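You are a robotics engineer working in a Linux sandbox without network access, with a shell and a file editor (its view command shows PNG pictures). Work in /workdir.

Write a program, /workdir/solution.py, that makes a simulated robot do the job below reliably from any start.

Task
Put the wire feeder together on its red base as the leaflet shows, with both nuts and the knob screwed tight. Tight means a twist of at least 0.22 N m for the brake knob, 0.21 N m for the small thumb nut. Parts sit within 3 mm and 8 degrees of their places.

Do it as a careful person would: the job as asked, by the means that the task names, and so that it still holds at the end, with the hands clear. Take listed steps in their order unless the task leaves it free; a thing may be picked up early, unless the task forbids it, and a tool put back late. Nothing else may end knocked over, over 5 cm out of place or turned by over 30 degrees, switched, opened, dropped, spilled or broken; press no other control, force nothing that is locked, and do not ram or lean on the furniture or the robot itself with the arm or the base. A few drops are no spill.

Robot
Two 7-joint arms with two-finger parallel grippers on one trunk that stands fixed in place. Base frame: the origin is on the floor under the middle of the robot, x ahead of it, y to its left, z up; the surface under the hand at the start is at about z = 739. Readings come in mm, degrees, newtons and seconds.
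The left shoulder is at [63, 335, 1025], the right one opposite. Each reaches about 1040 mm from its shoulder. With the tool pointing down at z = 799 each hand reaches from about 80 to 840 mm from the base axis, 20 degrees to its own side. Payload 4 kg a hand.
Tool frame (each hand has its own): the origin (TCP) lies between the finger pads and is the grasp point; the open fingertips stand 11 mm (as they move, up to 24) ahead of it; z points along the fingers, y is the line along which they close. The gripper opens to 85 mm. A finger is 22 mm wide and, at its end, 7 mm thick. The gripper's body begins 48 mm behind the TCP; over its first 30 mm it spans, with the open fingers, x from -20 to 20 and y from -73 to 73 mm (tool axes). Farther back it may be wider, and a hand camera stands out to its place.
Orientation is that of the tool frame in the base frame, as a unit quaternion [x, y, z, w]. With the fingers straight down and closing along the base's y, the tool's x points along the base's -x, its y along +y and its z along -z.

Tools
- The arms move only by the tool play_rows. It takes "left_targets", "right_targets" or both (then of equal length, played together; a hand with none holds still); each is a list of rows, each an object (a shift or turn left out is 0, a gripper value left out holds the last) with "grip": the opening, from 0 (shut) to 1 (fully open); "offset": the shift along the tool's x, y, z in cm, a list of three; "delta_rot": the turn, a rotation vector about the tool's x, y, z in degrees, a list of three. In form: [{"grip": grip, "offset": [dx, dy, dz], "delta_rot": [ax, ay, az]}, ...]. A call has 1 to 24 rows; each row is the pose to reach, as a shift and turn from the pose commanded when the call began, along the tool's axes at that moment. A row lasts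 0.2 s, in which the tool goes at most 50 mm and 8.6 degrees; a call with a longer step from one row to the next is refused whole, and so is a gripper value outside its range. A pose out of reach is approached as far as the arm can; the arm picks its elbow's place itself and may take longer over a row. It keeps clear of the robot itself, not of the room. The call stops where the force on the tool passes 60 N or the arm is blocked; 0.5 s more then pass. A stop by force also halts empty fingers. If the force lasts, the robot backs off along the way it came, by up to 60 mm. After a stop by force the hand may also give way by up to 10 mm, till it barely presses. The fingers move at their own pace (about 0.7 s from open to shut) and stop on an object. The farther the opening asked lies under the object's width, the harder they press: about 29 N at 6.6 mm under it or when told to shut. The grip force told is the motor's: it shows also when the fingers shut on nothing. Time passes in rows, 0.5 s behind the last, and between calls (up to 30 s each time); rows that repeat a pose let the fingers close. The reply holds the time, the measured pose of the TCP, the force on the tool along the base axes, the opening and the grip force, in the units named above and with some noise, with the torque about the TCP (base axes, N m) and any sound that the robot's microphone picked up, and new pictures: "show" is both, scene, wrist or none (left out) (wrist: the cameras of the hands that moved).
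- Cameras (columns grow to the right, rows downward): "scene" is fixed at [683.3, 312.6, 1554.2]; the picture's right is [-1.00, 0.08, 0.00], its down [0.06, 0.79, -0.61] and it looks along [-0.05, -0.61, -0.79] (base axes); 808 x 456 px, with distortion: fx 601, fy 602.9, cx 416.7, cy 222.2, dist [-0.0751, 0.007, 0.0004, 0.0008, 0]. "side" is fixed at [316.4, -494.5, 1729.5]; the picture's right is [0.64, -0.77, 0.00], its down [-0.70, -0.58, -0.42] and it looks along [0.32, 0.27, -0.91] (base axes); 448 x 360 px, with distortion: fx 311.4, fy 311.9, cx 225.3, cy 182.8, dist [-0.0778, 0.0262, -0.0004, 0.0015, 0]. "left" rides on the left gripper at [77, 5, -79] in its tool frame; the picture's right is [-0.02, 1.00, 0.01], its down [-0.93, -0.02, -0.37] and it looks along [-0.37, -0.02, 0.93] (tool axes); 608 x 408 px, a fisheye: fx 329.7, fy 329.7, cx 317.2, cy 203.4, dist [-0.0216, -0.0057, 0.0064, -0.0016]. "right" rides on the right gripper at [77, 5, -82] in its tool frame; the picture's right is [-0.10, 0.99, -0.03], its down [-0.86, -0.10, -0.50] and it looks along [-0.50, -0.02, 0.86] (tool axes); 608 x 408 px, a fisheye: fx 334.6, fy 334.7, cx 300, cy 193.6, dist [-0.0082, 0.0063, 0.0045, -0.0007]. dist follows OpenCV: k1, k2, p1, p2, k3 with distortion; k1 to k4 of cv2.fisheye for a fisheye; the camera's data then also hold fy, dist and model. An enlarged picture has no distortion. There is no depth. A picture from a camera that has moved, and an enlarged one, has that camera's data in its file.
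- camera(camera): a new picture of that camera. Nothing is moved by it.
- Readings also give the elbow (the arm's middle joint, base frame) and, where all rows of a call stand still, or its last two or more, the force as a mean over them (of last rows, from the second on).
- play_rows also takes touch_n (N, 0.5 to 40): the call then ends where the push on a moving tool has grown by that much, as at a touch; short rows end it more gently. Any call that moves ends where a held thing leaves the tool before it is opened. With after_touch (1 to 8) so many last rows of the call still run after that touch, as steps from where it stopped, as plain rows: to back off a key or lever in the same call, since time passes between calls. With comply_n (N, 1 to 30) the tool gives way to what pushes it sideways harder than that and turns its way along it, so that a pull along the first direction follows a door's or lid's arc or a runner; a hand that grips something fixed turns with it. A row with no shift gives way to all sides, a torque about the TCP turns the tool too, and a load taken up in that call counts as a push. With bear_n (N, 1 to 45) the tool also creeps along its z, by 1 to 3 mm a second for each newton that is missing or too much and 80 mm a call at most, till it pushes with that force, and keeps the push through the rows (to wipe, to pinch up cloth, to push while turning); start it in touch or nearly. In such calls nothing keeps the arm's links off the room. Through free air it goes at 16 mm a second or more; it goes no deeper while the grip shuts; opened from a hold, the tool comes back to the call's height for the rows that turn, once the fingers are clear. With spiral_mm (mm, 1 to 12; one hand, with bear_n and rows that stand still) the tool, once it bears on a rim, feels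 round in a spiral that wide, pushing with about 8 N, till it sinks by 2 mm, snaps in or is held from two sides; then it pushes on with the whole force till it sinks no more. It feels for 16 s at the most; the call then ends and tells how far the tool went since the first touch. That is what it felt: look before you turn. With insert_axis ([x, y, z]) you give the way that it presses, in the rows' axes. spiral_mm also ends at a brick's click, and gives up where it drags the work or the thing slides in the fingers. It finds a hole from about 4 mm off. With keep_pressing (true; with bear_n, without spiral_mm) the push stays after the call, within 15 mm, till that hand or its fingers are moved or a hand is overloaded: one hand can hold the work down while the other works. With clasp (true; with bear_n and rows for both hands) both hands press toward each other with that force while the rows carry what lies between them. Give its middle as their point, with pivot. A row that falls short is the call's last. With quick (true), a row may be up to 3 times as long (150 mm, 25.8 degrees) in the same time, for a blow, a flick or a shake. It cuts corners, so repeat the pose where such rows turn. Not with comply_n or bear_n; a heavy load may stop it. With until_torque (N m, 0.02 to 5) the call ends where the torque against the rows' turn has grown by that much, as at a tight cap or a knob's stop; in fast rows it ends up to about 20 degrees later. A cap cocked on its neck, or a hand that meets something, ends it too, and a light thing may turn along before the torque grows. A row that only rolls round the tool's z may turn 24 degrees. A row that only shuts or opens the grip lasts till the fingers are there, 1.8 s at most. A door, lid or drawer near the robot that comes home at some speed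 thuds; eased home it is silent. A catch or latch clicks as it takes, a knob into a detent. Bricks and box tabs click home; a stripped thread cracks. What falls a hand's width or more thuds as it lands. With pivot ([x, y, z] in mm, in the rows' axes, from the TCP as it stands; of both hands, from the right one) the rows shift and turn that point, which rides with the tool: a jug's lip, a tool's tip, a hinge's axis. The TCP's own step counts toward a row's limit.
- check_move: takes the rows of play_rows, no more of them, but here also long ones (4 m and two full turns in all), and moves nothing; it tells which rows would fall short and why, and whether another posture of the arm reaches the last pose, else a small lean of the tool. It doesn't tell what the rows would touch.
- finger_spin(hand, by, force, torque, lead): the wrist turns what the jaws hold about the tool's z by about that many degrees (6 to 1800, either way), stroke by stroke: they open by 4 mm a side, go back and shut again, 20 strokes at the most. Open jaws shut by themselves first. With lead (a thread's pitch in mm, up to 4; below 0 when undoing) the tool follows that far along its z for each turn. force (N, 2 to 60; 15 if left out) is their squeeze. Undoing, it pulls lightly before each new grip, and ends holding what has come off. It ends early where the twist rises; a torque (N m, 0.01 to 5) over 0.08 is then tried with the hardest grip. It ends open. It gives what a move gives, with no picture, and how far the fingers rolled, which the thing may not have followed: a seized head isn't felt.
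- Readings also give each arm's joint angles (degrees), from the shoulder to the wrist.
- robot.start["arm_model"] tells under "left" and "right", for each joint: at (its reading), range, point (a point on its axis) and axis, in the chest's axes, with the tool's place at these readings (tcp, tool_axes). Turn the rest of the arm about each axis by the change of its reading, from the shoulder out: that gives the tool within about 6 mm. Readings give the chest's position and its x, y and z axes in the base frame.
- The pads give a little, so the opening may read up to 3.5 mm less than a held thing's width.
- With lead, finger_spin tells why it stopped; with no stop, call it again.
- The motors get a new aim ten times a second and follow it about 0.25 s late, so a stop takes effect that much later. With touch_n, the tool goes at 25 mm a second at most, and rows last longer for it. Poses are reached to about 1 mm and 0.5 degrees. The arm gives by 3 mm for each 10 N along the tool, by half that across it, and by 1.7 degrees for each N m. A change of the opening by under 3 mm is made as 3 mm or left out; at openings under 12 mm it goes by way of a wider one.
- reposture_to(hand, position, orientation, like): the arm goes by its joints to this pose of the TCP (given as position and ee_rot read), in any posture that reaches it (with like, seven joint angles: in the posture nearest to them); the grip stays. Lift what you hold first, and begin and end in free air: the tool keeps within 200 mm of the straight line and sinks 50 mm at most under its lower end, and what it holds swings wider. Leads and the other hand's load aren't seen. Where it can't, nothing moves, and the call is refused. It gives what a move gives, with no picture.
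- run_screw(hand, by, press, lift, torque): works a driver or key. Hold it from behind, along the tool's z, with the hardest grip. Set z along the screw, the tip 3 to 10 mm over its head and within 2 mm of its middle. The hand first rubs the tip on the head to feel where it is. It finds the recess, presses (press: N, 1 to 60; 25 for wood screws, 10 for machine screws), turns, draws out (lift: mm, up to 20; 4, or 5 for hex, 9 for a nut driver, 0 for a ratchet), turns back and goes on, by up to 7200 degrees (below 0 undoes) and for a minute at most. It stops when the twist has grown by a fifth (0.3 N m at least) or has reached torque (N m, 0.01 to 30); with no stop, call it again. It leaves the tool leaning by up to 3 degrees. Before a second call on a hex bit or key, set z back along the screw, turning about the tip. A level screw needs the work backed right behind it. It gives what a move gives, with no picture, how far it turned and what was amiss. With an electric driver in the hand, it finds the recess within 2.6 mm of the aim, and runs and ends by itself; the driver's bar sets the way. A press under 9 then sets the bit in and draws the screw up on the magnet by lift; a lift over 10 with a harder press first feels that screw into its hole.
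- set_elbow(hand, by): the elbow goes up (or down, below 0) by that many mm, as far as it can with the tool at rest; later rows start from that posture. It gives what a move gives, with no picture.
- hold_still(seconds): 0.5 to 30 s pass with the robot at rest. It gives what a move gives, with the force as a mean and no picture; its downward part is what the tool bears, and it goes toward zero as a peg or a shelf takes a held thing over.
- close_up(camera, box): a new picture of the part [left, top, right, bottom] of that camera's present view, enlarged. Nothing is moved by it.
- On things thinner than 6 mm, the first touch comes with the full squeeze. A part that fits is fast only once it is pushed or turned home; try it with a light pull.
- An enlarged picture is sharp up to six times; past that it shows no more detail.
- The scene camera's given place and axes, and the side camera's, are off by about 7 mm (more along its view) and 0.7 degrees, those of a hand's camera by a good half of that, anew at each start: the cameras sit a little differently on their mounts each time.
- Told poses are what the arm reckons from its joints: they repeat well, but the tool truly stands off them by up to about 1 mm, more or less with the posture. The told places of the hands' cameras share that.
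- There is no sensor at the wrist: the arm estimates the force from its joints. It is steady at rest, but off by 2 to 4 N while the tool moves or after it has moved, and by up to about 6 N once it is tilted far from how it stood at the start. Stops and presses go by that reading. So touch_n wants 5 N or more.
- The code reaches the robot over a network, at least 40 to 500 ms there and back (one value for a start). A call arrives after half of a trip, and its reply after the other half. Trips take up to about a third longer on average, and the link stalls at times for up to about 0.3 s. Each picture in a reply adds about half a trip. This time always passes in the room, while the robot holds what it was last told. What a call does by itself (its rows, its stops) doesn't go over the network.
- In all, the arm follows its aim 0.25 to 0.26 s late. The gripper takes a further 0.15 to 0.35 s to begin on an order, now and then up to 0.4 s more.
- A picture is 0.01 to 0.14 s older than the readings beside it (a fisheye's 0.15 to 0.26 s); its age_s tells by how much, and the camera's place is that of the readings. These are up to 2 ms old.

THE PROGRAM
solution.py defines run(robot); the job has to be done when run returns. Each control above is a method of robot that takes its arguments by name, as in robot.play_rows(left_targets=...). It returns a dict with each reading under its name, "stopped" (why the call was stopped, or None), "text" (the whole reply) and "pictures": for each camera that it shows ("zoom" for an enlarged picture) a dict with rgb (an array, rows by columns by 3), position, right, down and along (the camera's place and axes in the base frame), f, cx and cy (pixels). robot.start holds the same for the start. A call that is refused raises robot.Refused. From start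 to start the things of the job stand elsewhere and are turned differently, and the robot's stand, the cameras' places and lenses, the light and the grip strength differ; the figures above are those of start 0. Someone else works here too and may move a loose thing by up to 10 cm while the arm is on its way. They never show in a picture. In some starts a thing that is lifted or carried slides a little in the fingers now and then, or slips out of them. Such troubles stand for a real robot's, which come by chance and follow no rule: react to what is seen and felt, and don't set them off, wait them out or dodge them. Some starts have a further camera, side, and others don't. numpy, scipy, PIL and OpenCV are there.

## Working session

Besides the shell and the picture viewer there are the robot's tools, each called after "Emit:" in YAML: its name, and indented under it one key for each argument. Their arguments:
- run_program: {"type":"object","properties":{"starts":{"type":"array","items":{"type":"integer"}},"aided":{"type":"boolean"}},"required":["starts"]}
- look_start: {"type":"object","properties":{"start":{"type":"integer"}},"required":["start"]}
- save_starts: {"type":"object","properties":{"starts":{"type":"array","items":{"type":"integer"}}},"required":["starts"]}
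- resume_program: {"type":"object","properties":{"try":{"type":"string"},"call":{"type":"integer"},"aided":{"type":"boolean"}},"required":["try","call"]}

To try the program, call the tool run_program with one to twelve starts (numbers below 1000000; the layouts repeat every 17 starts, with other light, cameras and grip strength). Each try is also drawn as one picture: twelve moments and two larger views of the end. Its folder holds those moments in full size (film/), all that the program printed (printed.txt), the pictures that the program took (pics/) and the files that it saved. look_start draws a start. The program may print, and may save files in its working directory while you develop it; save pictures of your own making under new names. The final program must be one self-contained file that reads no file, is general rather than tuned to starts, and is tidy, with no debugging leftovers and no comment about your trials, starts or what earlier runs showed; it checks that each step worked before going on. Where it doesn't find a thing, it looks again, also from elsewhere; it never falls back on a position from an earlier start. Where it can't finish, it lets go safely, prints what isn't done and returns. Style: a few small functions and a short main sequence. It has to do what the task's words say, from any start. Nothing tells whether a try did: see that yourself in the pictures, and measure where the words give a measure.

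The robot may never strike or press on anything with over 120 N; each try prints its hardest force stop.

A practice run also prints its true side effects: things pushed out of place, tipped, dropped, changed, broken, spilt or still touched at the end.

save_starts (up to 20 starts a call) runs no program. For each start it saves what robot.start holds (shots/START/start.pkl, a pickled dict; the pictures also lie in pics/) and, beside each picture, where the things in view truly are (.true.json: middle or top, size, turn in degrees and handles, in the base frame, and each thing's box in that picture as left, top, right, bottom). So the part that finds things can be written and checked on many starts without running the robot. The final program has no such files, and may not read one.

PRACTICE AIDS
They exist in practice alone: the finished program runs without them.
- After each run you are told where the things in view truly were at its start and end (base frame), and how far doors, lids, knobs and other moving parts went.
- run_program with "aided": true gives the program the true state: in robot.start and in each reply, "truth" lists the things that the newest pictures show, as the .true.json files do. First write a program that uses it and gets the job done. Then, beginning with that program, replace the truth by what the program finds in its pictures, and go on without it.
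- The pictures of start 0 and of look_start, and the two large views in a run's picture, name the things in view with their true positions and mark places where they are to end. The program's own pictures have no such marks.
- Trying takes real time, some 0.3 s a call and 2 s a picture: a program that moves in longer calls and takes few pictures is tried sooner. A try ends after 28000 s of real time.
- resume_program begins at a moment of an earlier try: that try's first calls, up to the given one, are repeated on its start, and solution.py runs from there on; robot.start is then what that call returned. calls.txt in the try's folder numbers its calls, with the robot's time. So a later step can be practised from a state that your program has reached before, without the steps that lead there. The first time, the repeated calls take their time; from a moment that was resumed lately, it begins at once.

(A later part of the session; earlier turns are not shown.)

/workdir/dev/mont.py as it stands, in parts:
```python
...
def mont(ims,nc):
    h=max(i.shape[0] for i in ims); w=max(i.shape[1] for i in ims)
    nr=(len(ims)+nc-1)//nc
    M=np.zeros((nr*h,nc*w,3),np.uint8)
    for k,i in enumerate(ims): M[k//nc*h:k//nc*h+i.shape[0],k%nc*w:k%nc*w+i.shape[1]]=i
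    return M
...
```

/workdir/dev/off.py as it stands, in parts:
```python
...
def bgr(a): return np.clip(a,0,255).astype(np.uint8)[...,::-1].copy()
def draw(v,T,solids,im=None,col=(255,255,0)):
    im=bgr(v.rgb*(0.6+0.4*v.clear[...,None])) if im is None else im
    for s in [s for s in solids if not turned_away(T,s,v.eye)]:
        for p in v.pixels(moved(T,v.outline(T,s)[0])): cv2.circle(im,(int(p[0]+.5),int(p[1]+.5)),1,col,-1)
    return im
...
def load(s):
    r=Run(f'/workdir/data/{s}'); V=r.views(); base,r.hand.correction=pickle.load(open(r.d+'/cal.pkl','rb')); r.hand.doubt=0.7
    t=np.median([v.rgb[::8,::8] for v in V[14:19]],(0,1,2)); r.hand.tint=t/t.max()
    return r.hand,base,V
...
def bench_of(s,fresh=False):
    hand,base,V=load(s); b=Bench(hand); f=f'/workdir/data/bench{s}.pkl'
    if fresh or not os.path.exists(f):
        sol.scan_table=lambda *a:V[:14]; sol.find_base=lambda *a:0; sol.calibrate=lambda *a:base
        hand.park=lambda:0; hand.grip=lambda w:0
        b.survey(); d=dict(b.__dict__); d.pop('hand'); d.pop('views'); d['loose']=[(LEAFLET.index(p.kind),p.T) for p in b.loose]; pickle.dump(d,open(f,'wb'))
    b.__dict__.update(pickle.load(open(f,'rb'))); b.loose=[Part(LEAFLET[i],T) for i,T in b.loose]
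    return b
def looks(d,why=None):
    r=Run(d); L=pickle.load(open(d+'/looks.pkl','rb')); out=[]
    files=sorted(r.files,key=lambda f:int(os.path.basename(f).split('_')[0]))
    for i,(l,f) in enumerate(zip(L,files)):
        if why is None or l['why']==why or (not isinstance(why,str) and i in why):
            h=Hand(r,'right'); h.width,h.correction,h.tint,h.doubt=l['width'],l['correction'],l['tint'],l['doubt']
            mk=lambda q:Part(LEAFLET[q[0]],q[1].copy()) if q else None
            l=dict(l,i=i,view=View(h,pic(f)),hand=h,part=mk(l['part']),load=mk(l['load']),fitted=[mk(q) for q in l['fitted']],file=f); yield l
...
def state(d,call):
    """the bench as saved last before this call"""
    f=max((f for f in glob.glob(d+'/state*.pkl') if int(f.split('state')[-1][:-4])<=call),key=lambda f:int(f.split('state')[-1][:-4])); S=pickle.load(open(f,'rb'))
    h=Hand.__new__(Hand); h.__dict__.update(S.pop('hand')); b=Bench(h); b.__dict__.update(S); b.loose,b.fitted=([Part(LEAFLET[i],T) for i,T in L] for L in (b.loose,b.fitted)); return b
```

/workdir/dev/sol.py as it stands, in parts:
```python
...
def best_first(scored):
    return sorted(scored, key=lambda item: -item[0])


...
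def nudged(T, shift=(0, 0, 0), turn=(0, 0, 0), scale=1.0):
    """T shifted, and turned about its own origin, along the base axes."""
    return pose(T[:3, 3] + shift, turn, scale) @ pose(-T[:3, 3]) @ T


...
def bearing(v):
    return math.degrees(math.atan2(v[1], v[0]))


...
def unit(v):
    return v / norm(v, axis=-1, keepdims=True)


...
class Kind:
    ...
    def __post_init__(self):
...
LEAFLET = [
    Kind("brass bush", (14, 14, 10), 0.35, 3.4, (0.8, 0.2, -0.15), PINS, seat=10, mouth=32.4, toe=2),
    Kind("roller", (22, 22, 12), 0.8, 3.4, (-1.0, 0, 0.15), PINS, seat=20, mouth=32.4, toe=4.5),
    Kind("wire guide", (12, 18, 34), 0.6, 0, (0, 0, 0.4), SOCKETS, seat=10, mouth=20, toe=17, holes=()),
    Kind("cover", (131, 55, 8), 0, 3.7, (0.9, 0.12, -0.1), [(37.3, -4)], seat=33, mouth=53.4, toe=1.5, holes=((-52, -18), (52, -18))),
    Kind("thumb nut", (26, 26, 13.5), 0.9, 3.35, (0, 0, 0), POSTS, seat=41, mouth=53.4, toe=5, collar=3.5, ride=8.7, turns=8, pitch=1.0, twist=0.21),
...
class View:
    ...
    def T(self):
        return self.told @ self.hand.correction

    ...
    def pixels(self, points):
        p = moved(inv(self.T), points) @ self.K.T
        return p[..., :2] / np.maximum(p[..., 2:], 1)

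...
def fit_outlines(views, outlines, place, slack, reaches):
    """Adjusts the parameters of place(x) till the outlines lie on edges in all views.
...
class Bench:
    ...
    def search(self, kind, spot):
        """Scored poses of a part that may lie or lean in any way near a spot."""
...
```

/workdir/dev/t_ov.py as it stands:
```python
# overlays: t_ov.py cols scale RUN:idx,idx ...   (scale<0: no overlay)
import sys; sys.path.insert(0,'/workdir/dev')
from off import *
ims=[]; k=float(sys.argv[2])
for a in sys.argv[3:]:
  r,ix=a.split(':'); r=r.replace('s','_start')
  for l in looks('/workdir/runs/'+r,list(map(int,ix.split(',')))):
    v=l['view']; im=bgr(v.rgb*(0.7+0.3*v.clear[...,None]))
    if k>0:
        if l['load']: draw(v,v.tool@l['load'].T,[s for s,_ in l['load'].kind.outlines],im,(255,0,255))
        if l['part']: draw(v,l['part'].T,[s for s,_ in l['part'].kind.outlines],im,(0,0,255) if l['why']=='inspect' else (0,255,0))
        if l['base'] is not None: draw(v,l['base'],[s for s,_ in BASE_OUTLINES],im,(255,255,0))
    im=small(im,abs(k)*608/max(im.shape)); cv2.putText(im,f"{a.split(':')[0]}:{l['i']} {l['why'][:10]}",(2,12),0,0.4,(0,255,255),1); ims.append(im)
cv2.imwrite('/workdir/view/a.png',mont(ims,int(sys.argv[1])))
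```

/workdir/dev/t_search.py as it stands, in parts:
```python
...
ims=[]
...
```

```bash
cd /workdir && python3 dev/t_ov.py 4 -0.5 035s31:96,97,113,116
```

```text
(no output)
```

View /workdir/view/a.png

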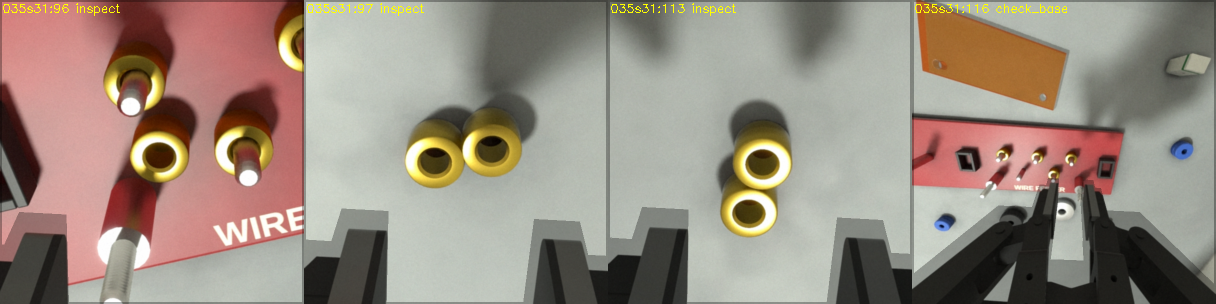

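```bash
cd /workdir
for f in $(grep -l "ELBOW" runs/*/log.txt); do echo == $f; grep -B2 -A1 "ELBOW" $f | cut -c1-170 | grep -v "^--"; done | head -120
```

```text
== runs/020_start24/log.txt
c426 z98 inspect [752.45 -362.65] moved [1.38 -2.42] up 1 sup [0.98 0.78 0.98] [0.85 0.02 0.14] True
c427 z98 take tilt 35.0 open 14.0 q [-1. 50. 0. 103. -16. -8. 13.]
c428 z98 ELBOW near wall 80 [371.9, -382.0, 1302.9] [-8.4, 48.8, -10.2, 102.7, -52.5, -10.3, 53.3]
c428 z98 .glide take off [0.34 0.09 -0.02] rot [0.24 0.04 -0.05] F [-1.4, 0.9, -0.8] q3 -10.2
c429 z98 ELBOW near wall 70 [378.9, -392.2, 1292.2] [-10.1, 50.8, -12.7, 102.6, -50.2, -12.7, 52.3]
c429 z98 .glide take off [0.04 -0.51 -0.09] rot [0.24 0.04 -0.05] F [-1.9, 0.7, 1.0] q3 -12.7
== runs/026_start32/log.txt
c576 z125 stroke 0.07 z 822.1 F [-1.0, 0.2, 1.3] w 26.4 22.5 q [41. 64.9 76.1 86.7 -63. 77.7 -81.1]
c578 z125 stroke 0.12 z 821.4 F [0.6, -2.2, 1.4] w 26.4 23.0 q [39. 60.5 68.3 86.3 -56.7 72.3 -84.9]
c579 z125 ELBOW near wall 89 [385.9, -493.0, 1235.0] [-25.1, 60.8, -62.5, 83.8, 57.0, 70.1, 13.6]
c580 z125 stroke 0.18 z 820.1 F [1.7, -1.5, 1.3] w 26.4 22.3 q [36.6 56.5 60.4 86.5 -50.6 66.9 -88.7]
c582 z125 stroke 0.18 z 820.3 F [-3.8, -3.4, 0.8] w 26.4 22.4 q [40.5 63.7 73.7 86.6 -61.2 76.1 -82.7]
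c584 z125 stroke 0.08 z 820.1 F [-2.6, -1.1, 0.8] w 26.4 22.8 q [38.5 59.2 66. 86.8 -55.3 70.3 -85.9]
c585 z125 ELBOW near wall 82 [387.9, -500.2, 1226.0] [-26.0, 62.3, -64.9, 83.9, 59.1, 71.4, 12.5]
c586 z125 stroke 0.0 z 819.0 F [-0.7, -1.3, 1.2] w 26.4 22.6 q [35.5 55.3 57.6 86.5 -48.5 65.3 -89.8]
c600 z125 stroke -0.02 z 815.8 F [-1.4, 0.1, 0.6] w 26.4 22.8 q [38.6 60.3 66.9 86.7 -56.5 71. -85.]
c602 z125 stroke 0.13 z 815.8 F [-3.1, 0.2, 0.3] w 26.4 22.9 q [-11.4 48.5 -29.6 84.3 28.3 54.6 -127.3]
c603 z125 ELBOW near wall 72 [395.0, -511.1, 1205.0] [-27.0, 65.5, -69.9, 83.9, 63.6, 74.9, 10.0]
c604 z125 stroke 0.13 z 816.6 F [-0.6, 1.9, -0.9] w 26.4 22.5 q [-26.2 63.7 -66.7 83.8 60.9 72.8 -8.6]
c624 z125 stroke 0.41 z 816.3 F [-0.4, 1.7, -0.3] w 26.4 22.9 q [-26. 62.2 -63.7 83.5 57.5 70.7 -5.6]
c626 z125 stroke 0.33 z 816.1 F [1.3, 1.3, -0.7] w 26.4 23.1 q [-14.9 49.9 -35.4 84.5 32.9 56. -130.2]
c627 z125 ELBOW near wall 60 [397.1, -522.9, 1188.0] [-28.3, 68.1, -73.9, 83.8, 66.3, 77.6, 9.5]
c628 z125 stroke 0.25 z 816.1 F [-0.8, 1.4, 0.3] w 26.9 23.2 q [-27.6 66.1 -70.6 83.8 63.6 75.4 -9.2]
== runs/026_start33/log.txt
c496 z96 stroke 0.13 z 822.5 F [-1.5, 0.0, -2.7] w 27.2 24.8 q [43.1 61.6 76.6 96.9 -62.6 75. -73.8]
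c498 z96 stroke 0.0 z 821.7 F [-1.5, -2.7, 0.2] w 27.2 25.3 q [41.1 57. 69.2 96.7 -57. 68.9 -77.8]
c499 z96 ELBOW near wall 87 [358.0, -509.9, 1262.0] [-29.7, 56.5, -61.8, 93.6, 54.6, 64.8, 12.6]
c500 z96 stroke 0.08 z 821.6 F [-1.9, -3.8, -1.2] w 27.2 25.0 q [38.5 52.4 61.4 96.8 -51. 63. -82.1]
c502 z96 stroke -0.08 z 820.4 F [0.2, -5.3, 2.3] w 27.2 24.7 q [42.6 60.4 74.4 97. -61.1 72.9 -75.1]
c504 z96 stroke 0.02 z 820.5 F [-2.1, -0.5, -1.1] w 27.2 24.4 q [40.4 55.7 66.9 96.7 -55.3 67.1 -78.8]
c505 z96 ELBOW near wall 80 [359.8, -516.9, 1253.1] [-30.5, 58.0, -64.0, 93.7, 56.5, 66.2, 11.1]
c506 z96 stroke 0.04 z 820.2 F [1.8, -0.1, -0.9] w 27.2 24.3 q [37.4 51.5 59.1 96.8 -49.6 61.7 -82.9]
== runs/026_start34/log.txt
c477 z94 put_on: over seat 5.18
c478 z94 stroke 0.21 z 814.5 F [-0.6, 0.4, -2.1] w 25.7 40.9 q [33.1 56.6 67.3 97.4 -56.8 67. -66.9]
c479 z94 ELBOW near wall 90 [335.1, -553.1, 1252.9] [-37.7, 58.0, -62.8, 94.0, 56.1, 65.0, 22.1]
c480 z94 stroke -0.07 z 814.1 F [-5.2, 1.4, -1.3] w 25.7 41.2 q [30.2 52.3 59.5 97.3 -50.6 61.4 -71.7]
== runs/026_start43/log.txt
c536 z98 put_on: over seat 6.01
c537 z98 stroke 0.02 z 807.9 F [-0.4, -3.2, -0.7] w 25.6 22.1 q [45.6 60.8 68. 90. -58.6 70.8 -77.1]
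c538 z98 ELBOW near wall 85 [398.1, -465.0, 1235.9] [-20.4, 60.6, -61.5, 87.4, 56.6, 66.7, 17.4]
c539 z98 stroke -0.01 z 807.5 F [-1.6, -2.5, 2.7] w 25.6 22.0 q [43. 56.5 60.3 90.3 -52.7 65.2 -80.6]
== runs/026_start45/log.txt
c739 z151 stroke -0.04 z 807.7 F [-0.7, 1.0, 0.1] w 26.4 34.7 q [41.9 51.8 54.9 95.5 -48.3 59.3 -84.7]
c741 z151 stroke -0.07 z 807.4 F [-3.7, -1.8, 0.4] w 26.4 34.4 q [47.6 59.8 69.8 95.8 -59.8 69.5 -76.9]
c742 z151 ELBOW near wall 88 [384.1, -468.0, 1255.0] [-21.7, 57.6, -59.4, 92.5, 54.5, 62.9, 13.6]
c743 z151 stroke -0.16 z 806.4 F [-1.4, -3.0, -1.0] w 26.4 34.8 q [45. 55.5 62.2 95.7 -54. 63.9 -80.9]
== runs/031_start35/log.txt
c698 z118 stroke 0.01 z 834.6 F [-1.5, 3.1, -1.2] w 32.4 43.6 q [38.6 33.4 41. 114.3 -31.8 43.8 -24.8]
c700 z118 stroke 0.01 z 834.4 F [1.6, 1.6, -0.9] w 32.4 43.9 q [33.1 31.6 32.8 114.1 -25.9 41.4 -30.2]
c701 z118 ELBOW near wall 100 [313.9, -478.1, 1326.0] [-28.6, 45.0, -59.8, 111.9, 49.6, 53.6, 17.3]
c702 z118 stroke -0.11 z 833.5 F [-4.5, 1.2, -0.8] w 31.9 43.5 q [26.7 30.3 23.4 113.9 -18.8 39.6 -37.9]
== runs/031_start41/log.txt
c432 z98 inspect [752.8 -363.74] moved [1.73 -1.32] up 1 sup [1. 0.98 0.94] True
c433 z98 take tilt 35.0 open 14.0 q [-2. 50. 0. 103. -16. -8. 13.]
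c434 z98 ELBOW near wall 77 [371.0, -385.2, 1301.9] [-8.9, 48.9, -11.1, 102.5, -56.5, -10.8, 57.7]
c434 z98 .glide take off [-0.27 -0.5 -0.12] rot [0.03 0.16 -0.05] F [2.2, -1.8, 0.5] q3 -11.1
c435 z98 ELBOW near wall 66 [379.3, -395.2, 1292.0] [-10.5, 50.8, -13.6, 102.4, -54.0, -13.2, 56.3]
c435 z98 .glide take off [-0.07 -0. -0.08] rot [0.03 0.16 -0.05] F [1.8, -2.1, 0.0] q3 -13.6
== runs/035_start31/log.txt
c1448 z364 set_down [685.94 -410. 746.66] 1
c1450 z364 stop: reposture_to stopped (right hand): the arm was blocked (upper arm on something outside); the commanded pose is now the measured one [595.9 -437.9 800.3] 
c1450 z364 ELBOW near wall 61 [294.9, -492.0, 1333.9] [-33.5, 42.9, -18.0, 104.1, -17.8, 18.9, 25.6]
c1450 z364 SETBACK the arm was stopped: stopped (right hand): the arm was blocked (upper arm on something outside); the commanded pose is now the measured one [0.86 0.18 
c1451 z364 stop: play_rows stopped in row 1 (right hand): the arm was blocked (upper arm on something outside); the commanded pose is now the measured one [602.7 -420.9 8
c1451 z364 ELBOW near wall 54 [292.9, -499.0, 1331.9] [-34.8, 43.5, -20.7, 104.0, -18.1, 18.6, 30.6]
c1451 z364 .glide level_to off [6.8 17. -54.] rot [-0.35 -1.94 4.77] F [14.3, 38.5, 19.4] q3 -20.7
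```

```bash
cd /workdir && sed -n '1447,1456p' runs/035_start31/calls.txt | cut -c1-400; python3 - <<'E'
import sys; sys.path.insert(0,'dev')
from off import *
s=pickle.load(open('runs/035_start31/start.pkl','rb'))
for j in s['arm_model']['right']['joints'] if 'joints' in s['arm_model']['right'] else s['arm_model']['right']: print(j)
b=state('runs/035_start31',1445); print(b.walls, b.hand.shoulder)
for s in range(17):
    b=bench_of(s); w=b.walls[0]; print(s, w, 'shoulder to wall', round(w@(60,-330,1)), 'ang', round(bearing(w)-90,1))
E
```

```text
1447 3376.4 s play_rows
1448 3379.4 s play_rows
1449 3383.4 s reposture_to
1450 3386.2 s reposture_to
1451 3388.1 s play_rows
1452 3391.7 s reposture_to
1453 3396.0 s play_rows
1454 3400.4 s reposture_to
1455 3403.2 s play_rows
1456 3410.8 s reposture_to
at
range
point
axis
slides
tcp
tool_axes
[[   0.14    0.99  507.  ]
 [  -0.99    0.14 1053.97]] [  60.  -330.  1024.7]
0 [  0.2    0.98 565.  ] shoulder to wall 254 ang -11.8
1 [  0.23   0.97 487.  ] shoulder to wall 180 ang -13.2
2 [  0.22   0.98 511.  ] shoulder to wall 202 ang -12.5
3 [ -0.13   0.99 499.  ] shoulder to wall 164 ang 7.8
4 [  0.16   0.99 563.  ] shoulder to wall 246 ang -9.0
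5 [  0.09   1.   499.  ] shoulder to wall 176 ang -5.2
6 [ -0.07   1.   483.  ] shoulder to wall 150 ang 3.8
7 [ -0.07   1.   489.  ] shoulder to wall 155 ang 4.2
8 [  0.06   1.   587.  ] shoulder to wall 261 ang -3.5
9 [ -0.04   1.   563.  ] shoulder to wall 231 ang 2.2
10 [ -0.07   1.   525.  ] shoulder to wall 192 ang 4.0
11 [  0.1    0.99 511.  ] shoulder to wall 189 ang -6.0
12 [  0.19   0.98 589.  ] shoulder to wall 276 ang -10.8
13 [  0.2    0.98 595.  ] shoulder to wall 284 ang -11.5
14 [  0.14   0.99 509.  ] shoulder to wall 191 ang -8.0
15 [  0.1    0.99 543.  ] shoulder to wall 221 ang -6.0
16 [  0.02   1.   589.  ] shoulder to wall 260 ang -1.2
```

```bash
cd /workdir && for s in 35 41; do echo s$s; grep -E "stroke|THUMB|KNOB|put_on" runs/031_start$s/log.txt | awk '/THUMB/{f=1} f' | sed -E 's/.*stroke.* q \[([^]]*)\]/\1/' | awk 'NF==7 && $1 !~ /^c/ {printf "%d/%d ", $3, $7; next} /glide/{print "\nq3", $NF}' ; echo; done; python3 - <<'E'
import pickle
s=pickle.load(open('/workdir/runs/035_start31/start.pkl','rb'))
for k,v in s['arm_model']['right'].items(): print(k,v)
E
```

```text
s35

q3 -0.8
79/-13 72/-16 64/-21 56/-25 48/-30 39/-36 30/-42 41/-35 32/-42 38/-36 31/-42 44/-33 35/-39 44/-33 35/-39 47/-31 38/-37 30/-43 45/-32 36/-37 48/-29 40/-35 48/-29 40/-35 -33/25 -33/25 -31/19 -33/25 
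q3 -0.1
70/-25 62/-29 54/-33 45/-38 36/-42 27/-48 18/-53 34/-43 25/-49 41/-39 32/-44 23/-50 37/-42 28/-47 19/-52 35/-42 26/-48 42/-38 33/-44 24/-49 38/-41 29/-46 20/-51 36/-41 -53/15 -53/18 -52/19 -51/19 
q3 0.0

q3 -0.6

q3 -2.6
79/4 72/0 64/-5 
q3 -1.5
80/2 73/-2 65/-7 57/-12 48/-19 39/-26 31/-31 41/-24 32/-30 23/-37 42/-23 33/-29 24/-36 43/-21 35/-28 26/-34 42/-23 33/-29 25/-35 43/-21 34/-28 26/-34 41/-22 32/-29 24/-35 43/-21 34/-27 -56/17 -55/16 -55/18 -54/18 
s41

q3 -0.2
54/-28 45/-30 36/-35 26/-39 17/-44 38/-34 29/-38 19/-42 44/-31 34/-35 25/-40 15/-44 36/-35 27/-39 17/-43 38/-33 29/-38 20/-42 42/-32 33/-36 23/-40 13/-45 36/-34 27/-38 -61/37 -60/39 -60/39 -59/39 
q3 -1.4
56/-32 48/-35 39/-39 30/-43 21/-47 43/-37 33/-41 24/-46 14/-50 35/-40 26/-45 16/-50 39/-39 29/-43 20/-48 40/-38 31/-41 22/-46 44/-36 34/-40 25/-45 16/-49 37/-39 27/-44 -61/32 -61/32 -59/27 -59/30 
q3 -2.1

q3 -1.2

q3 0.6
48/-42 39/-45 29/-48 
q3 -1.1
42/-45 32/-48 22/-51 33/-48 23/-51 30/-49 24/-50 31/-48 21/-52 32/-48 22/-51 33/-48 23/-51 33/-47 24/-51 30/-48 24/-50 31/-48 21/-51 32/-48 22/-50 33/-46 23/-50 29/-48 24/-49 31/-47 20/-50 -46/43 -46/44 -45/44 -45/44 
at [-131.63, -39.91, -68.08, 104.45, -36.72, 92.46, -112.43]
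range [[-175.0, 175.0], [-126.0, 126.0], [-175.0, 175.0], [2.0, 145.0], [-175.0, 175.0], [-117.0, 117.0], [-175.0, 175.0]]
point [[60.0, -330.0, -128.4], [56.0, -326.4, 0.0], [140.9, -221.3, 161.4], [235.4, -118.6, 318.9], [319.5, -309.3, 323.6], [360.1, -407.1, 327.9], [360.5, -406.5, 160.4]]
axis [[0.0, 0.0, 1.0], [0.7475, -0.6643, 0.0], [-0.4262, -0.4796, -0.767], [0.7517, 0.2839, -0.5953], [-0.381, 0.9237, -0.0405], [0.9244, 0.3814, 0.0027], [-0.0016, -0.0032, 1.0]]
slides [False, False, False, False, False, False, False]
tcp [360.7, -406.0, 18.4]
tool_axes [[-1.0, 0.0002, -0.0016], [0.0002, 1.0, 0.0032], [0.0016, 0.0032, -1.0]]
```

```bash
cd /workdir && python3 dev/lg.py '035*start42' '035*start46' '035*start30' | grep -v "SETBACK mess\|MESS at\|REFUSED" | cut -c1-125
```

```text
== 035_start30
  BUSH c83 z23 MESS base brass bush
  BUSH c138 z38 hunt brass bush strangers 0.09(194,-159) 0.08(218,-345) 0.08(237,-330) 0.07(270,272)
  BUSH c153 z43 search [649. -421.] 5 views: 0.94 [643. -383.] up 10.7 lean 2
  BUSH c160 z44 stop: row 1: the held thing left the tool [656.6 -386.7 773.] [1.5 0.1 -0.4]
  BUSH c169 z45 inspect [547.35 -401.22] moved [7.27 -1.22] up 1 sup [0.94 0.88] False
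  BUSH c225 z56 MESS base brass bush
  BUSH c280 z71 hunt brass bush strangers 0.08(225,-350) 0.08(242,-330) 0.08(194,-159) 0.06(270,272)
  BUSH c295 z76 search [648. -309.] 5 views: 0.94 [653. -288.] up 10.2 lean 3
  BUSH c295 z76 SETBACK the hand cannot get at the brass bush [0.93 0.81] [0.92 0.81]
  BUSH c340 z90 hunt brass bush strangers 0.14(1083,-712) 0.12(1299,280) 0.12(1210,-724) 0.12(1116,-556)
  BUSH c355 z95 search [648. -309.] 5 views: 0.91 [653. -288.] up 10.5 lean 1
  BUSH c355 z95 SETBACK the hand cannot get at the brass bush [0.88 0.8] [0.89 0.8]
  BUSH c400 z109 hunt brass bush strangers 0.14(1083,-712) 0.12(1266,118) 0.12(1299,280) 0.12(1116,-556)
  BUSH c415 z114 search [648. -309.] 5 views: 0.91 [652. -288.] up 10.4 lean 2
  BUSH c415 z114 SETBACK the hand cannot get at the brass bush [0.88 0.76] [0.87 0.79]
  BUSH c457 z127 hunt brass bush strangers 0.16(1299,240) 0.12(1268,120) 0.12(1216,489) 0.12(1170,-308)
  BUSH c472 z132 search [648. -309.] 5 views: 0.92 [653. -288.] up 10.2 lean 3
  BUSH c476 z133 SETBACK the hand cannot get at the brass bush [0.42] [0.35]
  BUSH c476 z133 SETBACK the brass bush could not be fitted [0.42] [0.35]
  BUSH c478 z133 END cpu 429 fitted 3
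== 035_start42
  BUSH c83 z23 MESS base brass bush
  BUSH c138 z38 hunt brass bush strangers 0.08(202,-153)
  BUSH c153 z43 search [546. -317.] 5 views: 0.82 [514. -287.] up 9.7 lean 3
  BUSH c168 z48 search [553. -213.] 5 views: 0.65 [564. -211.] up 18.3 lean 5
  BUSH c183 z53 search [513. -287.] 5 views: 0.9 [514. -287.] up 9.6 lean 1
  BUSH c261 z69 MESS base brass bush
  BUSH c272 z70 SOUND heard: thud
  BUSH c321 z85 inspect [617.65 -122.58] moved [1.65 -1.58] up 0 sup [0.99] False
  BUSH c325 z86 inspect [617.78 -122.77] moved [0.14 -0.19] up 0 sup [0.98] True
  BUSH c340 z87 inspect [445.01 -120.51] moved [-2.06 -0.51] up 0 sup [0.94 0.89] True
  ROLLER c496 z118 MESS base wire guide
  ROLLER c551 z133 hunt wire guide strangers 0.09(202,-153) 0.07(748,-320) 0.06(354,-512) 0.05(718,-118)
  ROLLER c566 z138 search [559. -108.] 5 views: 1.04 [587. -137.] up 9.5 lean 0
  GUIDE c587 z143 MESS over wire guide
  GUIDE c591 z144 take tilt 48 bank 0 open 14.0 q [39. 58. 0. 91. -89. -39. 43.]
  GUIDE c652 z159 inspect [440.51 -99.71] moved [1.51 1.29] up 0 sup [1.] False
  GUIDE c655 z160 inspect [440.61 -99.17] moved [0.09 0.55] up 0 sup [0.95] True
  GUIDE c690 z165 height -0.3 sup [0.26] True
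  GUIDE c690 z165 MESS base cover
  COVER c749 z181 SETBACK the cover is not where it was seen [0.39 0.82 0.02] [0.49 0.02 0.02]
  COVER c794 z195 hunt cover strangers 0.24(618,-400) 0.24(572,-392) 0.21(1124,417) 0.18(1122,304)
  COVER c809 z200 search [618. -400.] 5 views: 1.01 [600. -336.] up -0.0 lean 15
  COVER c843 z206 MESS base thumb nut
  NUT c902 z222 SETBACK the thumb nut is not where it was seen [0.36 0.7] [0.32 0.23 0.36]
  NUT c947 z236 hunt thumb nut strangers 0.20(420,-132) 0.20(402,-130) 0.20(1124,417) 0.17(1122,304)
  NUT c962 z241 search [420. -132.] 5 views: 0.48 [419. -135.] up -1.6 lean 87
  NUT c977 z246 search [559. -108.] 5 views: 0.39 [554. -165.] up 30.8 lean 87
  NUT c992 z251 search [552. -213.] 5 views: 0.45 [551. -168.] up 30.9 lean 101
  NUT c1007 z256 search [546. -317.] 5 views: 0.39 [482. -290.] up 7.8 lean 83
  NUT c1022 z261 search [796. -211.] 5 views: 0.67 [832. -213.] up 68.0 lean 107
  NUT c1037 z266 search [549. 162.] 5 views: 0.43 [566. 113.] up 13.1 lean 75
  NUT c1053 z271 search [798. -169.] 5 views: 0.68 [833. -214.] up 64.9 lean 73
  NUT c1069 z276 search [791. -83.] 5 views: 0.73 [798. -104.] up 6.2 lean 60
  NUT c1142 z279 screwed True calls 9 grip 40.9
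  NUT c1148 z281 MESS over thumb nut
  NUT c1193 z295 hunt thumb nut strangers 0.20(422,-134) 0.20(402,-130) 0.08(202,-153) 0.07(748,-320)
  NUT c1208 z300 search [422. -134.] 5 views: 0.5 [419. -136.] up -1.9 lean 89
  NUT c1223 z305 search [552. -212.] 5 views: 0.4 [533. -197.] up 41.7 lean 147
  NUT c1238 z310 search [559. -108.] 5 views: 0.46 [552. -164.] up 30.1 lean 75
  NUT c1253 z315 search [545. -317.] 5 views: 0.4 [480. -295.] up -3.8 lean 95
  NUT c1268 z320 search [796. -211.] 5 views: 0.7 [832. -214.] up 65.1 lean 73
  NUT c1283 z325 search [799. -169.] 5 views: 0.62 [832. -212.] up 65.9 lean 74
  NUT c1298 z330 search [748. -320.] 5 views: 0.47 [803. -345.] up 29.8 lean 75
  NUT c1314 z335 search [791. -84.] 5 views: 0.63 [809. -63.] up 14.8 lean 66
  NUT c1314 z335 SETBACK no thumb nut is in sight [0.52 0.42 0.68] [0.08 0.68]
  NUT c1359 z349 hunt thumb nut strangers 0.21(420,-132) 0.18(1124,417) 0.17(1122,304) 0.16(1299,414)
  NUT c1374 z354 search [420. -132.] 5 views: 0.5 [419. -135.] up -1.4 lean 87
  NUT c1389 z359 search [796. -211.] 5 views: 0.6 [832. -212.] up 65.7 lean 74
  NUT c1404 z364 search [703. -238.] 5 views: 0.53 [654. -203.] up -1.4 lean 102
  NUT c1419 z369 search [798. -172.] 5 views: 0.64 [834. -216.] up 64.2 lean 78
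  NUT c1434 z374 search [552. -212.] 5 views: 0.45 [531. -196.] up 42.5 lean 148
  NUT c1449 z379 search [545. -317.] 5 views: 0.35 [480. -289.] up -1.6 lean 84
  NUT c1464 z384 search [558. -108.] 5 views: 0.4 [554. -162.] up 32.1 lean 84
  NUT c1479 z389 search [803. -105.] 5 views: 0.71 [804. -98.] up 4.2 lean 81
  NUT c1483 z390 inspect [801.35 -104.56] moved [-2.54 -6.12] up 0 sup [0.79] False
  NUT c1486 z391 inspect [805.13 -97.39] moved [3.78 7.17] up 0 sup [0.69] False
  NUT c1486 z391 SETBACK the hand cannot get at the thumb nut [0.17] [0.37 0.78 0.4]
  NUT c1531 z405 hunt thumb nut strangers 0.21(420,-132) 0.20(400,-130) 0.19(1124,417) 0.18(1122,304)
  NUT c1546 z410 search [420. -132.] 5 views: 0.46 [419. -134.] up -0.8 lean 87
  NUT c1562 z415 search [791. -83.] 5 views: 0.7 [798. -104.] up 6.0 lean 60
  NUT c1577 z420 search [799. -169.] 5 views: 0.66 [833. -214.] up 66.4 lean 95
  NUT c1592 z425 search [796. -211.] 5 views: 0.67 [830. -214.] up 68.6 lean 101
  NUT c1608 z430 search [803. -132.] 5 views: 0.7 [800. -168.] up 12.1 lean 81
  NUT c1623 z435 search [809. -9.] 5 views: 0.63 [810. -65.] up 15.4 lean 82
  NUT c1638 z440 search [558. -108.] 5 views: 0.44 [552. -163.] up 31.7 lean 100
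  NUT c1653 z445 search [552. -212.] 5 views: 0.44 [531. -196.] up 42.4 lean 151
  NUT c1657 z446 inspect [801.45 -169.31] moved [1.35 -1.7] up 0 sup [0.62] True
  NUT c1661 z446 SETBACK the thumb nut is not in the fingers [0.34] [0.2 0.6 0.59]
  NUT c1703 z459 hunt thumb nut strangers 0.22(420,-134) 0.20(400,-128) 0.19(1072,374) 0.14(1065,330)
  NUT c1718 z464 search [420. -134.] 5 views:
  NUT c1733 z469 search [801. -210.] 5 views: 0.64 [836. -213.] up 67.6 lean 107
  NUT c1748 z474 search [804. -168.] 5 views: 0.66 [840. -216.] up 62.9 lean 71
  NUT c1764 z479 search [797. -82.] 5 views: 0.69 [805. -104.] up 6.0 lean 64
  NUT c1764 z479 search [1035. -244.] 0 views:
  NUT c1779 z484 search [558. -108.] 5 views: 0.39 [554. -162.] up 32.2 lean 83
  NUT c1794 z489 search [552. -212.] 5 views: 0.45 [531. -196.] up 42.7 lean 148
  NUT c1809 z494 search [815. -7.] 5 views: 0.64 [820. -66.] up 12.9 lean 55
  NUT c1809 z494 SETBACK no thumb nut is in sight [0.48 0.46 0.59] [0.5 0.46 0.57]
  NUT c1809 z494 SETBACK the thumb nut could not be fitted [0.48 0.46 0.59] [0.5 0.46 0.57]
  NUT c1811 z494 END cpu 943 fitted 14
== 035_start46
  BUSH c82 z23 MESS base brass bush
  BUSH c173 z44 MESS base brass bush
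  BUSH c228 z59 hunt brass bush strangers 0.09(207,-346) 0.08(224,-316) 0.07(195,-174) 0.07(254,-160)
  BUSH c243 z64 search [621. -288.] 5 views: 0.94 [642. -322.] up 9.1 lean 2
  BUSH c275 z69 base d [0.35 0.08] 0.03 sup [0.66 0.23 0.26 0.9 0.82 0.98 0.95 0.98 0.98 0.94 0.98] True
  BUSH c313 z76 MESS base brass bush
  BUSH c317 z77 inspect [791.83 -630.73] moved [5.83 -8.73] up 1 sup [0.97 0.77] False
  BUSH c384 z93 hunt brass bush strangers 0.09(206,-338) 0.08(195,-174) 0.08(228,-318) 0.07(224,-130)
  BUSH c399 z98 search [621. -288.] 5 views: 0.93 [597. -250.] up 9.0 lean 1
  BUSH c423 z101 base d [-0.01 -0.49] -0.03 sup [0.66 0.26 0.45 0.86 0.93 0.95 0.98 0.98] True
  BUSH c431 z103 base d [0.48 -0.07] 0.01 sup [0.68 0.26 0.41 0.86 0.85 0.94 0.95 0.98 0.98 0.97] True
  BUSH c433 z104 MESS base roller
  BUSH c488 z119 hunt roller strangers 0.09(195,-174) 0.09(206,-338) 0.07(224,-316) 0.07(254,-160)
  BUSH c503 z124 search [592. -383.] 5 views: 1.03 [594. -363.] up 8.8 lean 31
  ROLLER c511 z125 stop: row 4: TOUCHo [589.2 -344.7 798.7] [0.1 0.7 1.4]
  ROLLER c511 z125 SETBACK the roller is not in the fingers [0.48 0.7] [0.83 0.18]
  ROLLER c556 z139 hunt roller strangers 0.14(1222,-675) 0.11(1080,-598) 0.11(1092,-682) 0.11(300,228)
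  ROLLER c571 z144 search [593. -384.] 5 views: 0.95 [594. -362.] up 8.8 lean 1
  ROLLER c596 z147 base d [3.67 0.21] -1.48 sup [0.88 0.16 0.23 0.96 0.9 0.9 0.98] True
  ROLLER c606 z150 MESS base roller
  ROLLER c668 z166 SETBACK the roller is not in the fingers [0.35 0.78] [0.49 0.14]
  ROLLER c772 z191 MESS base roller
  ROLLER c776 z192 inspect [790.59 -181.61] moved [-1.41 0.39] up 0 sup [0.79 0.54] False
  ROLLER c780 z193 inspect [790.77 -181.45] moved [0.18 0.16] up 0 sup [0.96 0.7] True
  ROLLER c795 z194 inspect [681.36 -97.61] moved [-0.67 2.39] up 0 sup [0.87] True
  ROLLER c810 z195 inspect [462.1 -147.84] moved [0.07 2.16] up 0 sup [0.98 0.91] True
  ROLLER c923 z218 base d [-0.03 -1.33] 0.02 sup [0.68 0.02 0.26 0.82 0.92 0.98] True
  ROLLER c931 z220 base d [0.19 1.04] 0.12 sup [0.64 0.02 0.47 0.74 0.97 0.44] True
  ROLLER c933 z221 MESS base wire guide
  GUIDE c1007 z240 base d [0.35 -0.04] -0.1 sup [0.64 0.12 0.29 0.94 0.9 0.98 0.7 0.98] True
  GUIDE c1009 z241 MESS over wire guide
  GUIDE c1015 z242 take tilt 48 bank 0 open 14.0 q [19. 61. 0. 80. -60. -14. 48.]
  GUIDE c1034 z243 inspect [601.5 -18.75] moved [-0.53 1.25] up 0 sup [0.98] True
  GUIDE c1093 z258 inspect [673.22 -89.7] moved [1.22 0.3] up -1 sup [0.97] True
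  GUIDE c1095 z258 take tilt 48 bank 0 open 14.0 q [22. 51. 0. 114. -2. -33. 1.]
  GUIDE c1110 z259 inspect [452.22 -129.56] moved [0.19 0.44] up 0 sup [1.] True
  GUIDE c1124 z260 inspect [620.96 -80.23] moved [-1.07 -0.23] up 0 sup [1.] True
  GUIDE c1124 z260 take tilt 48 bank 0 open 14.0 q [24. 51. 0. 121. -0. -40. 0.]
  GUIDE c1146 z262 base d [0.62 -0.96] 0.06 sup [0.69 0.07 0.36 0.86 0.9 0.82 0.98] True
  GUIDE c1154 z264 base d [-0.08 -0.27] 0.07 sup [0.67 0.12 0.22 0.82 0.86 0.78 0.98] True
  GUIDE c1156 z265 MESS base cover
  COVER c1213 z280 SETBACK the hand cannot get at the cover [0.85 0.02 0.02] [0.75 0.5 0.8 0.65 0.78 0.91]
  COVER c1258 z294 hunt cover strangers 0.24(714,-254) 0.23(711,-315) 0.14(1224,-676) 0.12(249,88)
  COVER c1273 z299 search [714. -254.] 5 views: 1.01 [688. -257.] up -0.3 lean 10
  COVER c1280 z300 stop: row 1: the held thing left the tool [694.6 -300.5 780.7] [1. 0.4 2.]
  COVER c1280 z300 SETBACK the cover is not in the fingers [0.52 0.3 0.3] [0.53 0.02 0.1]
  COVER c1325 z314 hunt cover strangers 0.24(711,-252) 0.23(694,-318) 0.15(1222,-676) 0.12(708,-200)
  COVER c1340 z319 search [711. -252.] 5 views: 0.99 [684. -257.] up -0.7 lean 15
  COVER c1340 z319 SETBACK the hand cannot get at the cover [0.95 0. 0.06] [0.95 0.9 0.94]
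  COVER c1385 z333 hunt cover strangers 0.26(694,-316) 0.25(711,-250) 0.17(428,489) 0.16(1274,160)
  COVER c1400 z338 search [711. -250.] 5 views: 0.95 [684. -257.] up 0.1 lean 14
  COVER c1400 z338 SETBACK the hand cannot get at the cover [0.96 0. 0.05] [0.97 0.86 0.83]
  COVER c1400 z338 SETBACK the cover could not be fitted [0.96 0. 0.05] [0.97 0.86 0.83]
  COVER c1402 z338 END cpu 819 fitted 12
```

```bash
cd /workdir
grep -n "MESS at\|survey" runs/035_start42/log.txt | tail -9 | cut -c1-260; python3 dev/t_ov.py 5 -0.42 035s42:207,208,222,237,239,243,248,253,272,274 035s46:295,297,300,315,317
```

```text
294:c745 z180 survey base [552.37 -212.69 736.99] -93.68 0.9973 parts cover(600,-338) nut(618,-27) nut(642,-311) ring(560,-12) spool(450,-279) ring(660,-209) knob(455,-21)
298:c794 z195 survey base [552.46 -212.67 736.99] -93.68 0.9973 parts nut(618,-27) nut(642,-310) ring(560,-13) spool(450,-279) ring(660,-209) knob(455,-21)
330:c851 z207 MESS at [-70.81 -50.19]
333:c898 z221 survey base [552.37 -212.5 737.17] -93.69 0.9973 parts nut(617,-27) nut(411,-133) ring(560,-12) spool(451,-279) ring(660,-209) knob(454,-21)
337:c947 z236 survey base [552.31 -212.7 737.17] -93.7 0.9973 parts nut(618,-27) ring(560,-13) spool(450,-279) ring(660,-209) knob(455,-21)
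400:c1193 z295 survey base [551.94 -212.33 737.17] -93.64 0.9973 parts ring(560,-12) spool(451,-279) ring(660,-209) knob(455,-21)
413:c1359 z349 survey base [551.75 -212.46 737.17] -93.6 0.9973 parts ring(560,-13) spool(450,-279) ring(660,-209) knob(455,-21)
428:c1531 z405 survey base [551.84 -212.45 737.17] -93.65 0.9973 parts ring(560,-13) spool(451,-279) ring(660,-209) knob(455,-21)
445:c1703 z459 survey base [551.78 -212.26 737.17] -93.63 0.9973 parts ring(560,-12) spool(451,-279) ring(660,-209) knob(455,-21)
```

View /workdir/view/a.png

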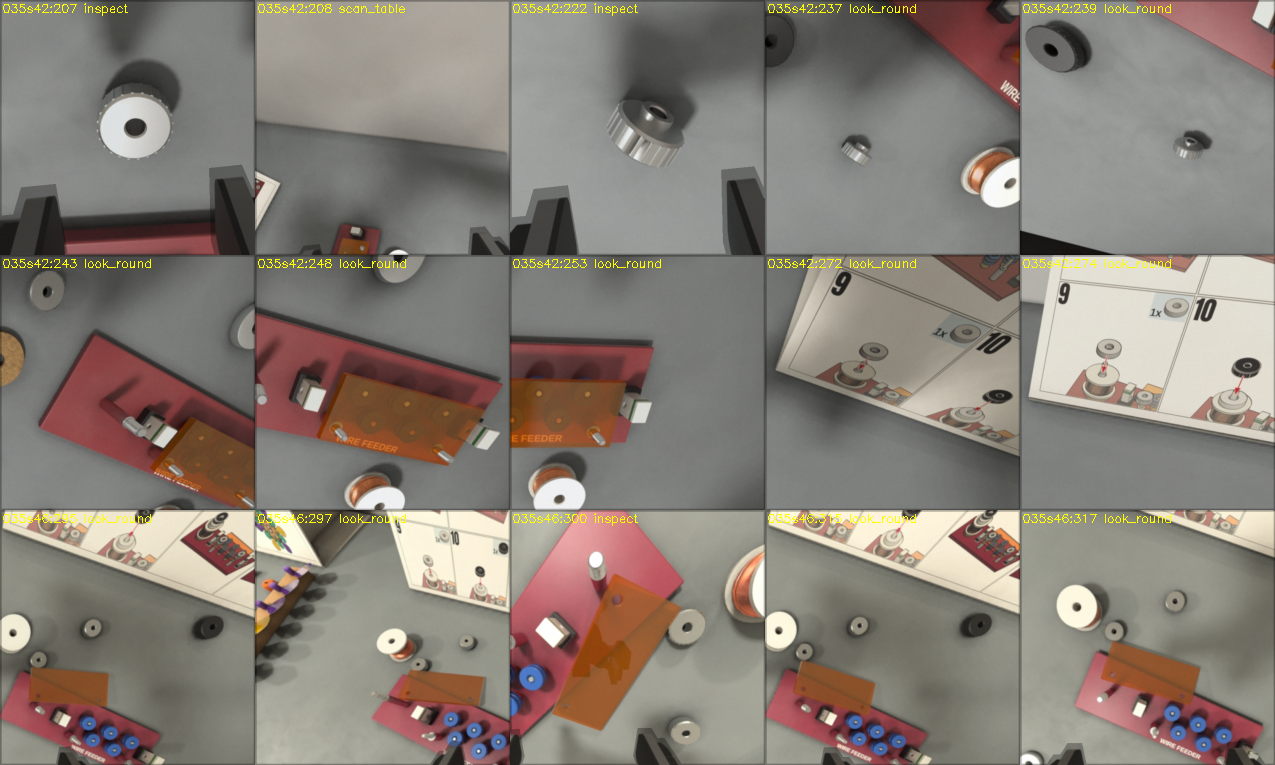

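```bash
cd /workdir && cat dev/t_search.py; cat > /tmp/a.py <<'E'
import sys; sys.path.insert(0,'/workdir/dev')
from off import *
d='/workdir/runs/035_start42'; L=list(looks(d,range(237,242))); b=state(d,L[0]['call']); V=[l['view'] for l in L]
b.look_round=lambda *a:iter(V); k=LEAFLET[4]
r=best_first(b.search(k,L[0]['spot']))
for m,p in r[:6]: print(round(m,2),p.T[:3,3],unit(p.T[:3,2]),p.bottom-b.table)
p=r[0][1]; ims=[]
for v in V+[next(looks(d,[222]))['view']]:
    c=v.pixels(p.T[:3,3]).astype(int); h=int(np.ptp(v.pixels(p.points),axis=0).max()*0.75); 
    print(fit_outlines([v],k.outlines,lambda x:nudged(p.T,x),(.1,.1,.1),(3,))[1])
    ims.append(np.concatenate([cv2.resize(im[c[1]-h:c[1]+h,c[0]-h:c[0]+h],(220,220)) for im in (bgr(v.rgb*1.5),draw(v,p.T,[s for s,_ in k.outlines],bgr(v.rgb*1.5)))]))
cv2.imwrite('/workdir/view/a.png',mont(ims,6))
E
python3 /tmp/a.py
```

```text
# t_search.py 032s26:first,first.. (zoom index of a search's first view; 'all') -> scores, overlays
import sys; sys.path.insert(0,'/workdir/dev')
from off import *
ims=[]
for a in sys.argv[1:]:
    r,ix=a.split(':'); d='/workdir/runs/'+r.replace('s','_start'); L=pickle.load(open(d+'/looks.pkl','rb'))
    G=[[i for i,_ in g] for k,g in itertools.groupby(enumerate(L),key=lambda x:x[1]['why']=='look_round' and tuple(x[1]['spot'])) if k]
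    for g in G:
        if ix!='all' and not set(g)&set(map(int,ix.split(','))): continue
        LL=list(looks(d,g)); V=[l['view'] for l in LL]; b=state(d,LL[0]['call']); b.look_round=lambda *a:iter(V); k=LEAFLET[LL[0]['hunt']]; t=time.time()
        R=best_first(b.search(k,LL[0]['spot']-(0,0,20)))
        print(r,g[0],k.name,len(V),f'{time.time()-t:.0f}s',*(f'{m:.2f} c{colour_likeness(V,p):.2f} {p.T[:3,3].round()} up{p.bottom-b.table:.1f} z{p.T[2,2]:.2f} |' for m,p in R[:1]),flush=True)
        for v in V[:4:3]:
            im=draw(v,R[0][1].T,[s for s,_ in k.outlines]) if R else bgr(v.rgb); ims.append(small(im,300/max(im.shape)))
cv2.imwrite('/workdir/view/a.png',mont(ims,4))
0.61 [ 424.04 -135.27  760.61] [ 0.99 -0.05 -0.12] 9.765996649476733
0.61 [ 422.11 -134.96  759.  ] [-0.98  0.11  0.18] 7.878134691654736
0.61 [ 423.79 -135.16  759.68] [-1.    0.03  0.05] 9.250336399547564
0.61 [ 414.93 -133.31  756.71] [ 0.34  0.08 -0.94] 8.749764416301218
0.57 [ 421.15 -135.18  757.56] [ 1.   -0.   -0.09] 6.861503277709062
0.56 [ 422.37 -135.3   758.44] [-0.97  0.25 -0.06] 7.97003077655495
[0.13]
[0.2]
[0.44 0.5 ]
[0.43 0.98]
[0.35]
[0.18]
```

View /workdir/view/a.png

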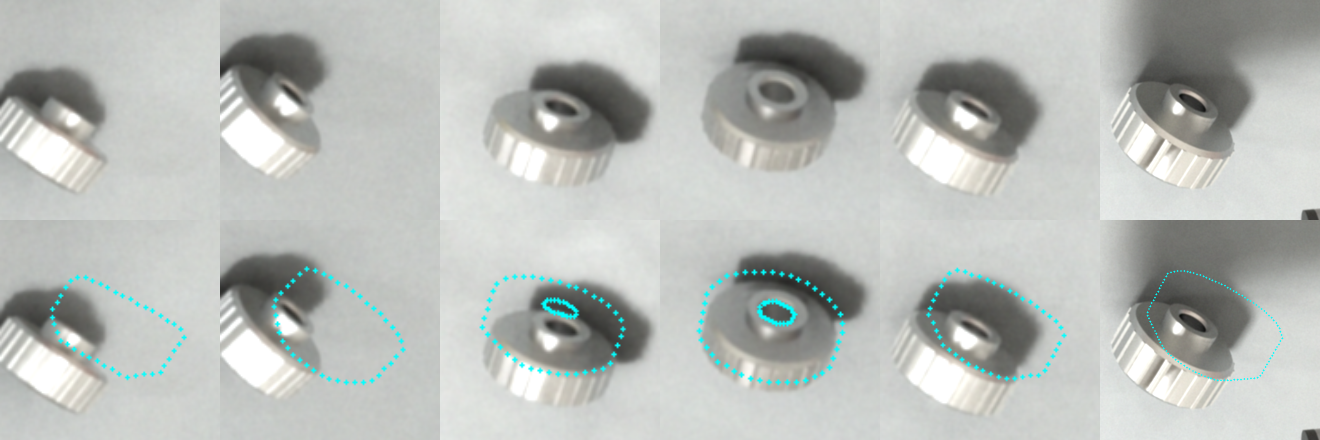

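```bash
cd /workdir && cat > /tmp/a.py <<'E'
import sys; sys.path.insert(0,'/workdir/dev')
from off import *
import sol
d='/workdir/runs/035_start42'; L=list(looks(d,range(237,242))); b=state(d,L[0]['call']); V=[l['view'] for l in L]
b.look_round=lambda *a:iter(V); k=LEAFLET[4]
for cr in (8,6,5,5.5):
    sol.COLLAR_RADIUS=cr; k.__post_init__()
    r=best_first(b.search(k,L[0]['spot']-(0,0,20)))
    for m,p in r[:2]: print(cr,round(m,2),p.T[:3,3],unit(p.T[:3,2]),p.bottom-b.table)
p=r[0][1]; ims=[]
for v in V+[next(looks(d,[222]))['view']]:
    c=v.pixels(p.T[:3,3]).astype(int); h=int(np.ptp(v.pixels(p.points),axis=0).max()*0.75); 
    print(fit_outlines([v],k.outlines,lambda x:nudged(p.T,x),(.1,.1,.1),(3,))[1])
    ims.append(np.concatenate([cv2.resize(im[c[1]-h:c[1]+h,c[0]-h:c[0]+h],(220,220)) for im in (draw(v,p.T,[s for s,_ in k.outlines],bgr(v.rgb*1.5)),)]))
cv2.imwrite('/workdir/view/a.png',mont(ims,6))
E
python3 /tmp/a.py; grep -l "MESS.*knob" runs/*/log.txt
```

```text
8 0.48 [ 418.72 -134.54  748.91] [ 1.   -0.03  0.06] -1.6028436114349915
6 0.45 [ 417.19 -135.57  747.27] [0.99 0.01 0.13] -3.6176898964167776
5 0.45 [ 417.27 -135.96  747.24] [0.99 0.06 0.12] -3.6231479803064985
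5.5 0.46 [ 417.43 -135.67  747.55] [0.99 0.04 0.13] -3.3414885563920507
[0.38]
[0.57 0.18]
[0.57 0.46]
[0.6  0.46]
[0.58 0.18]
[0.38 0.22]
runs/032_start26/log.txt
```

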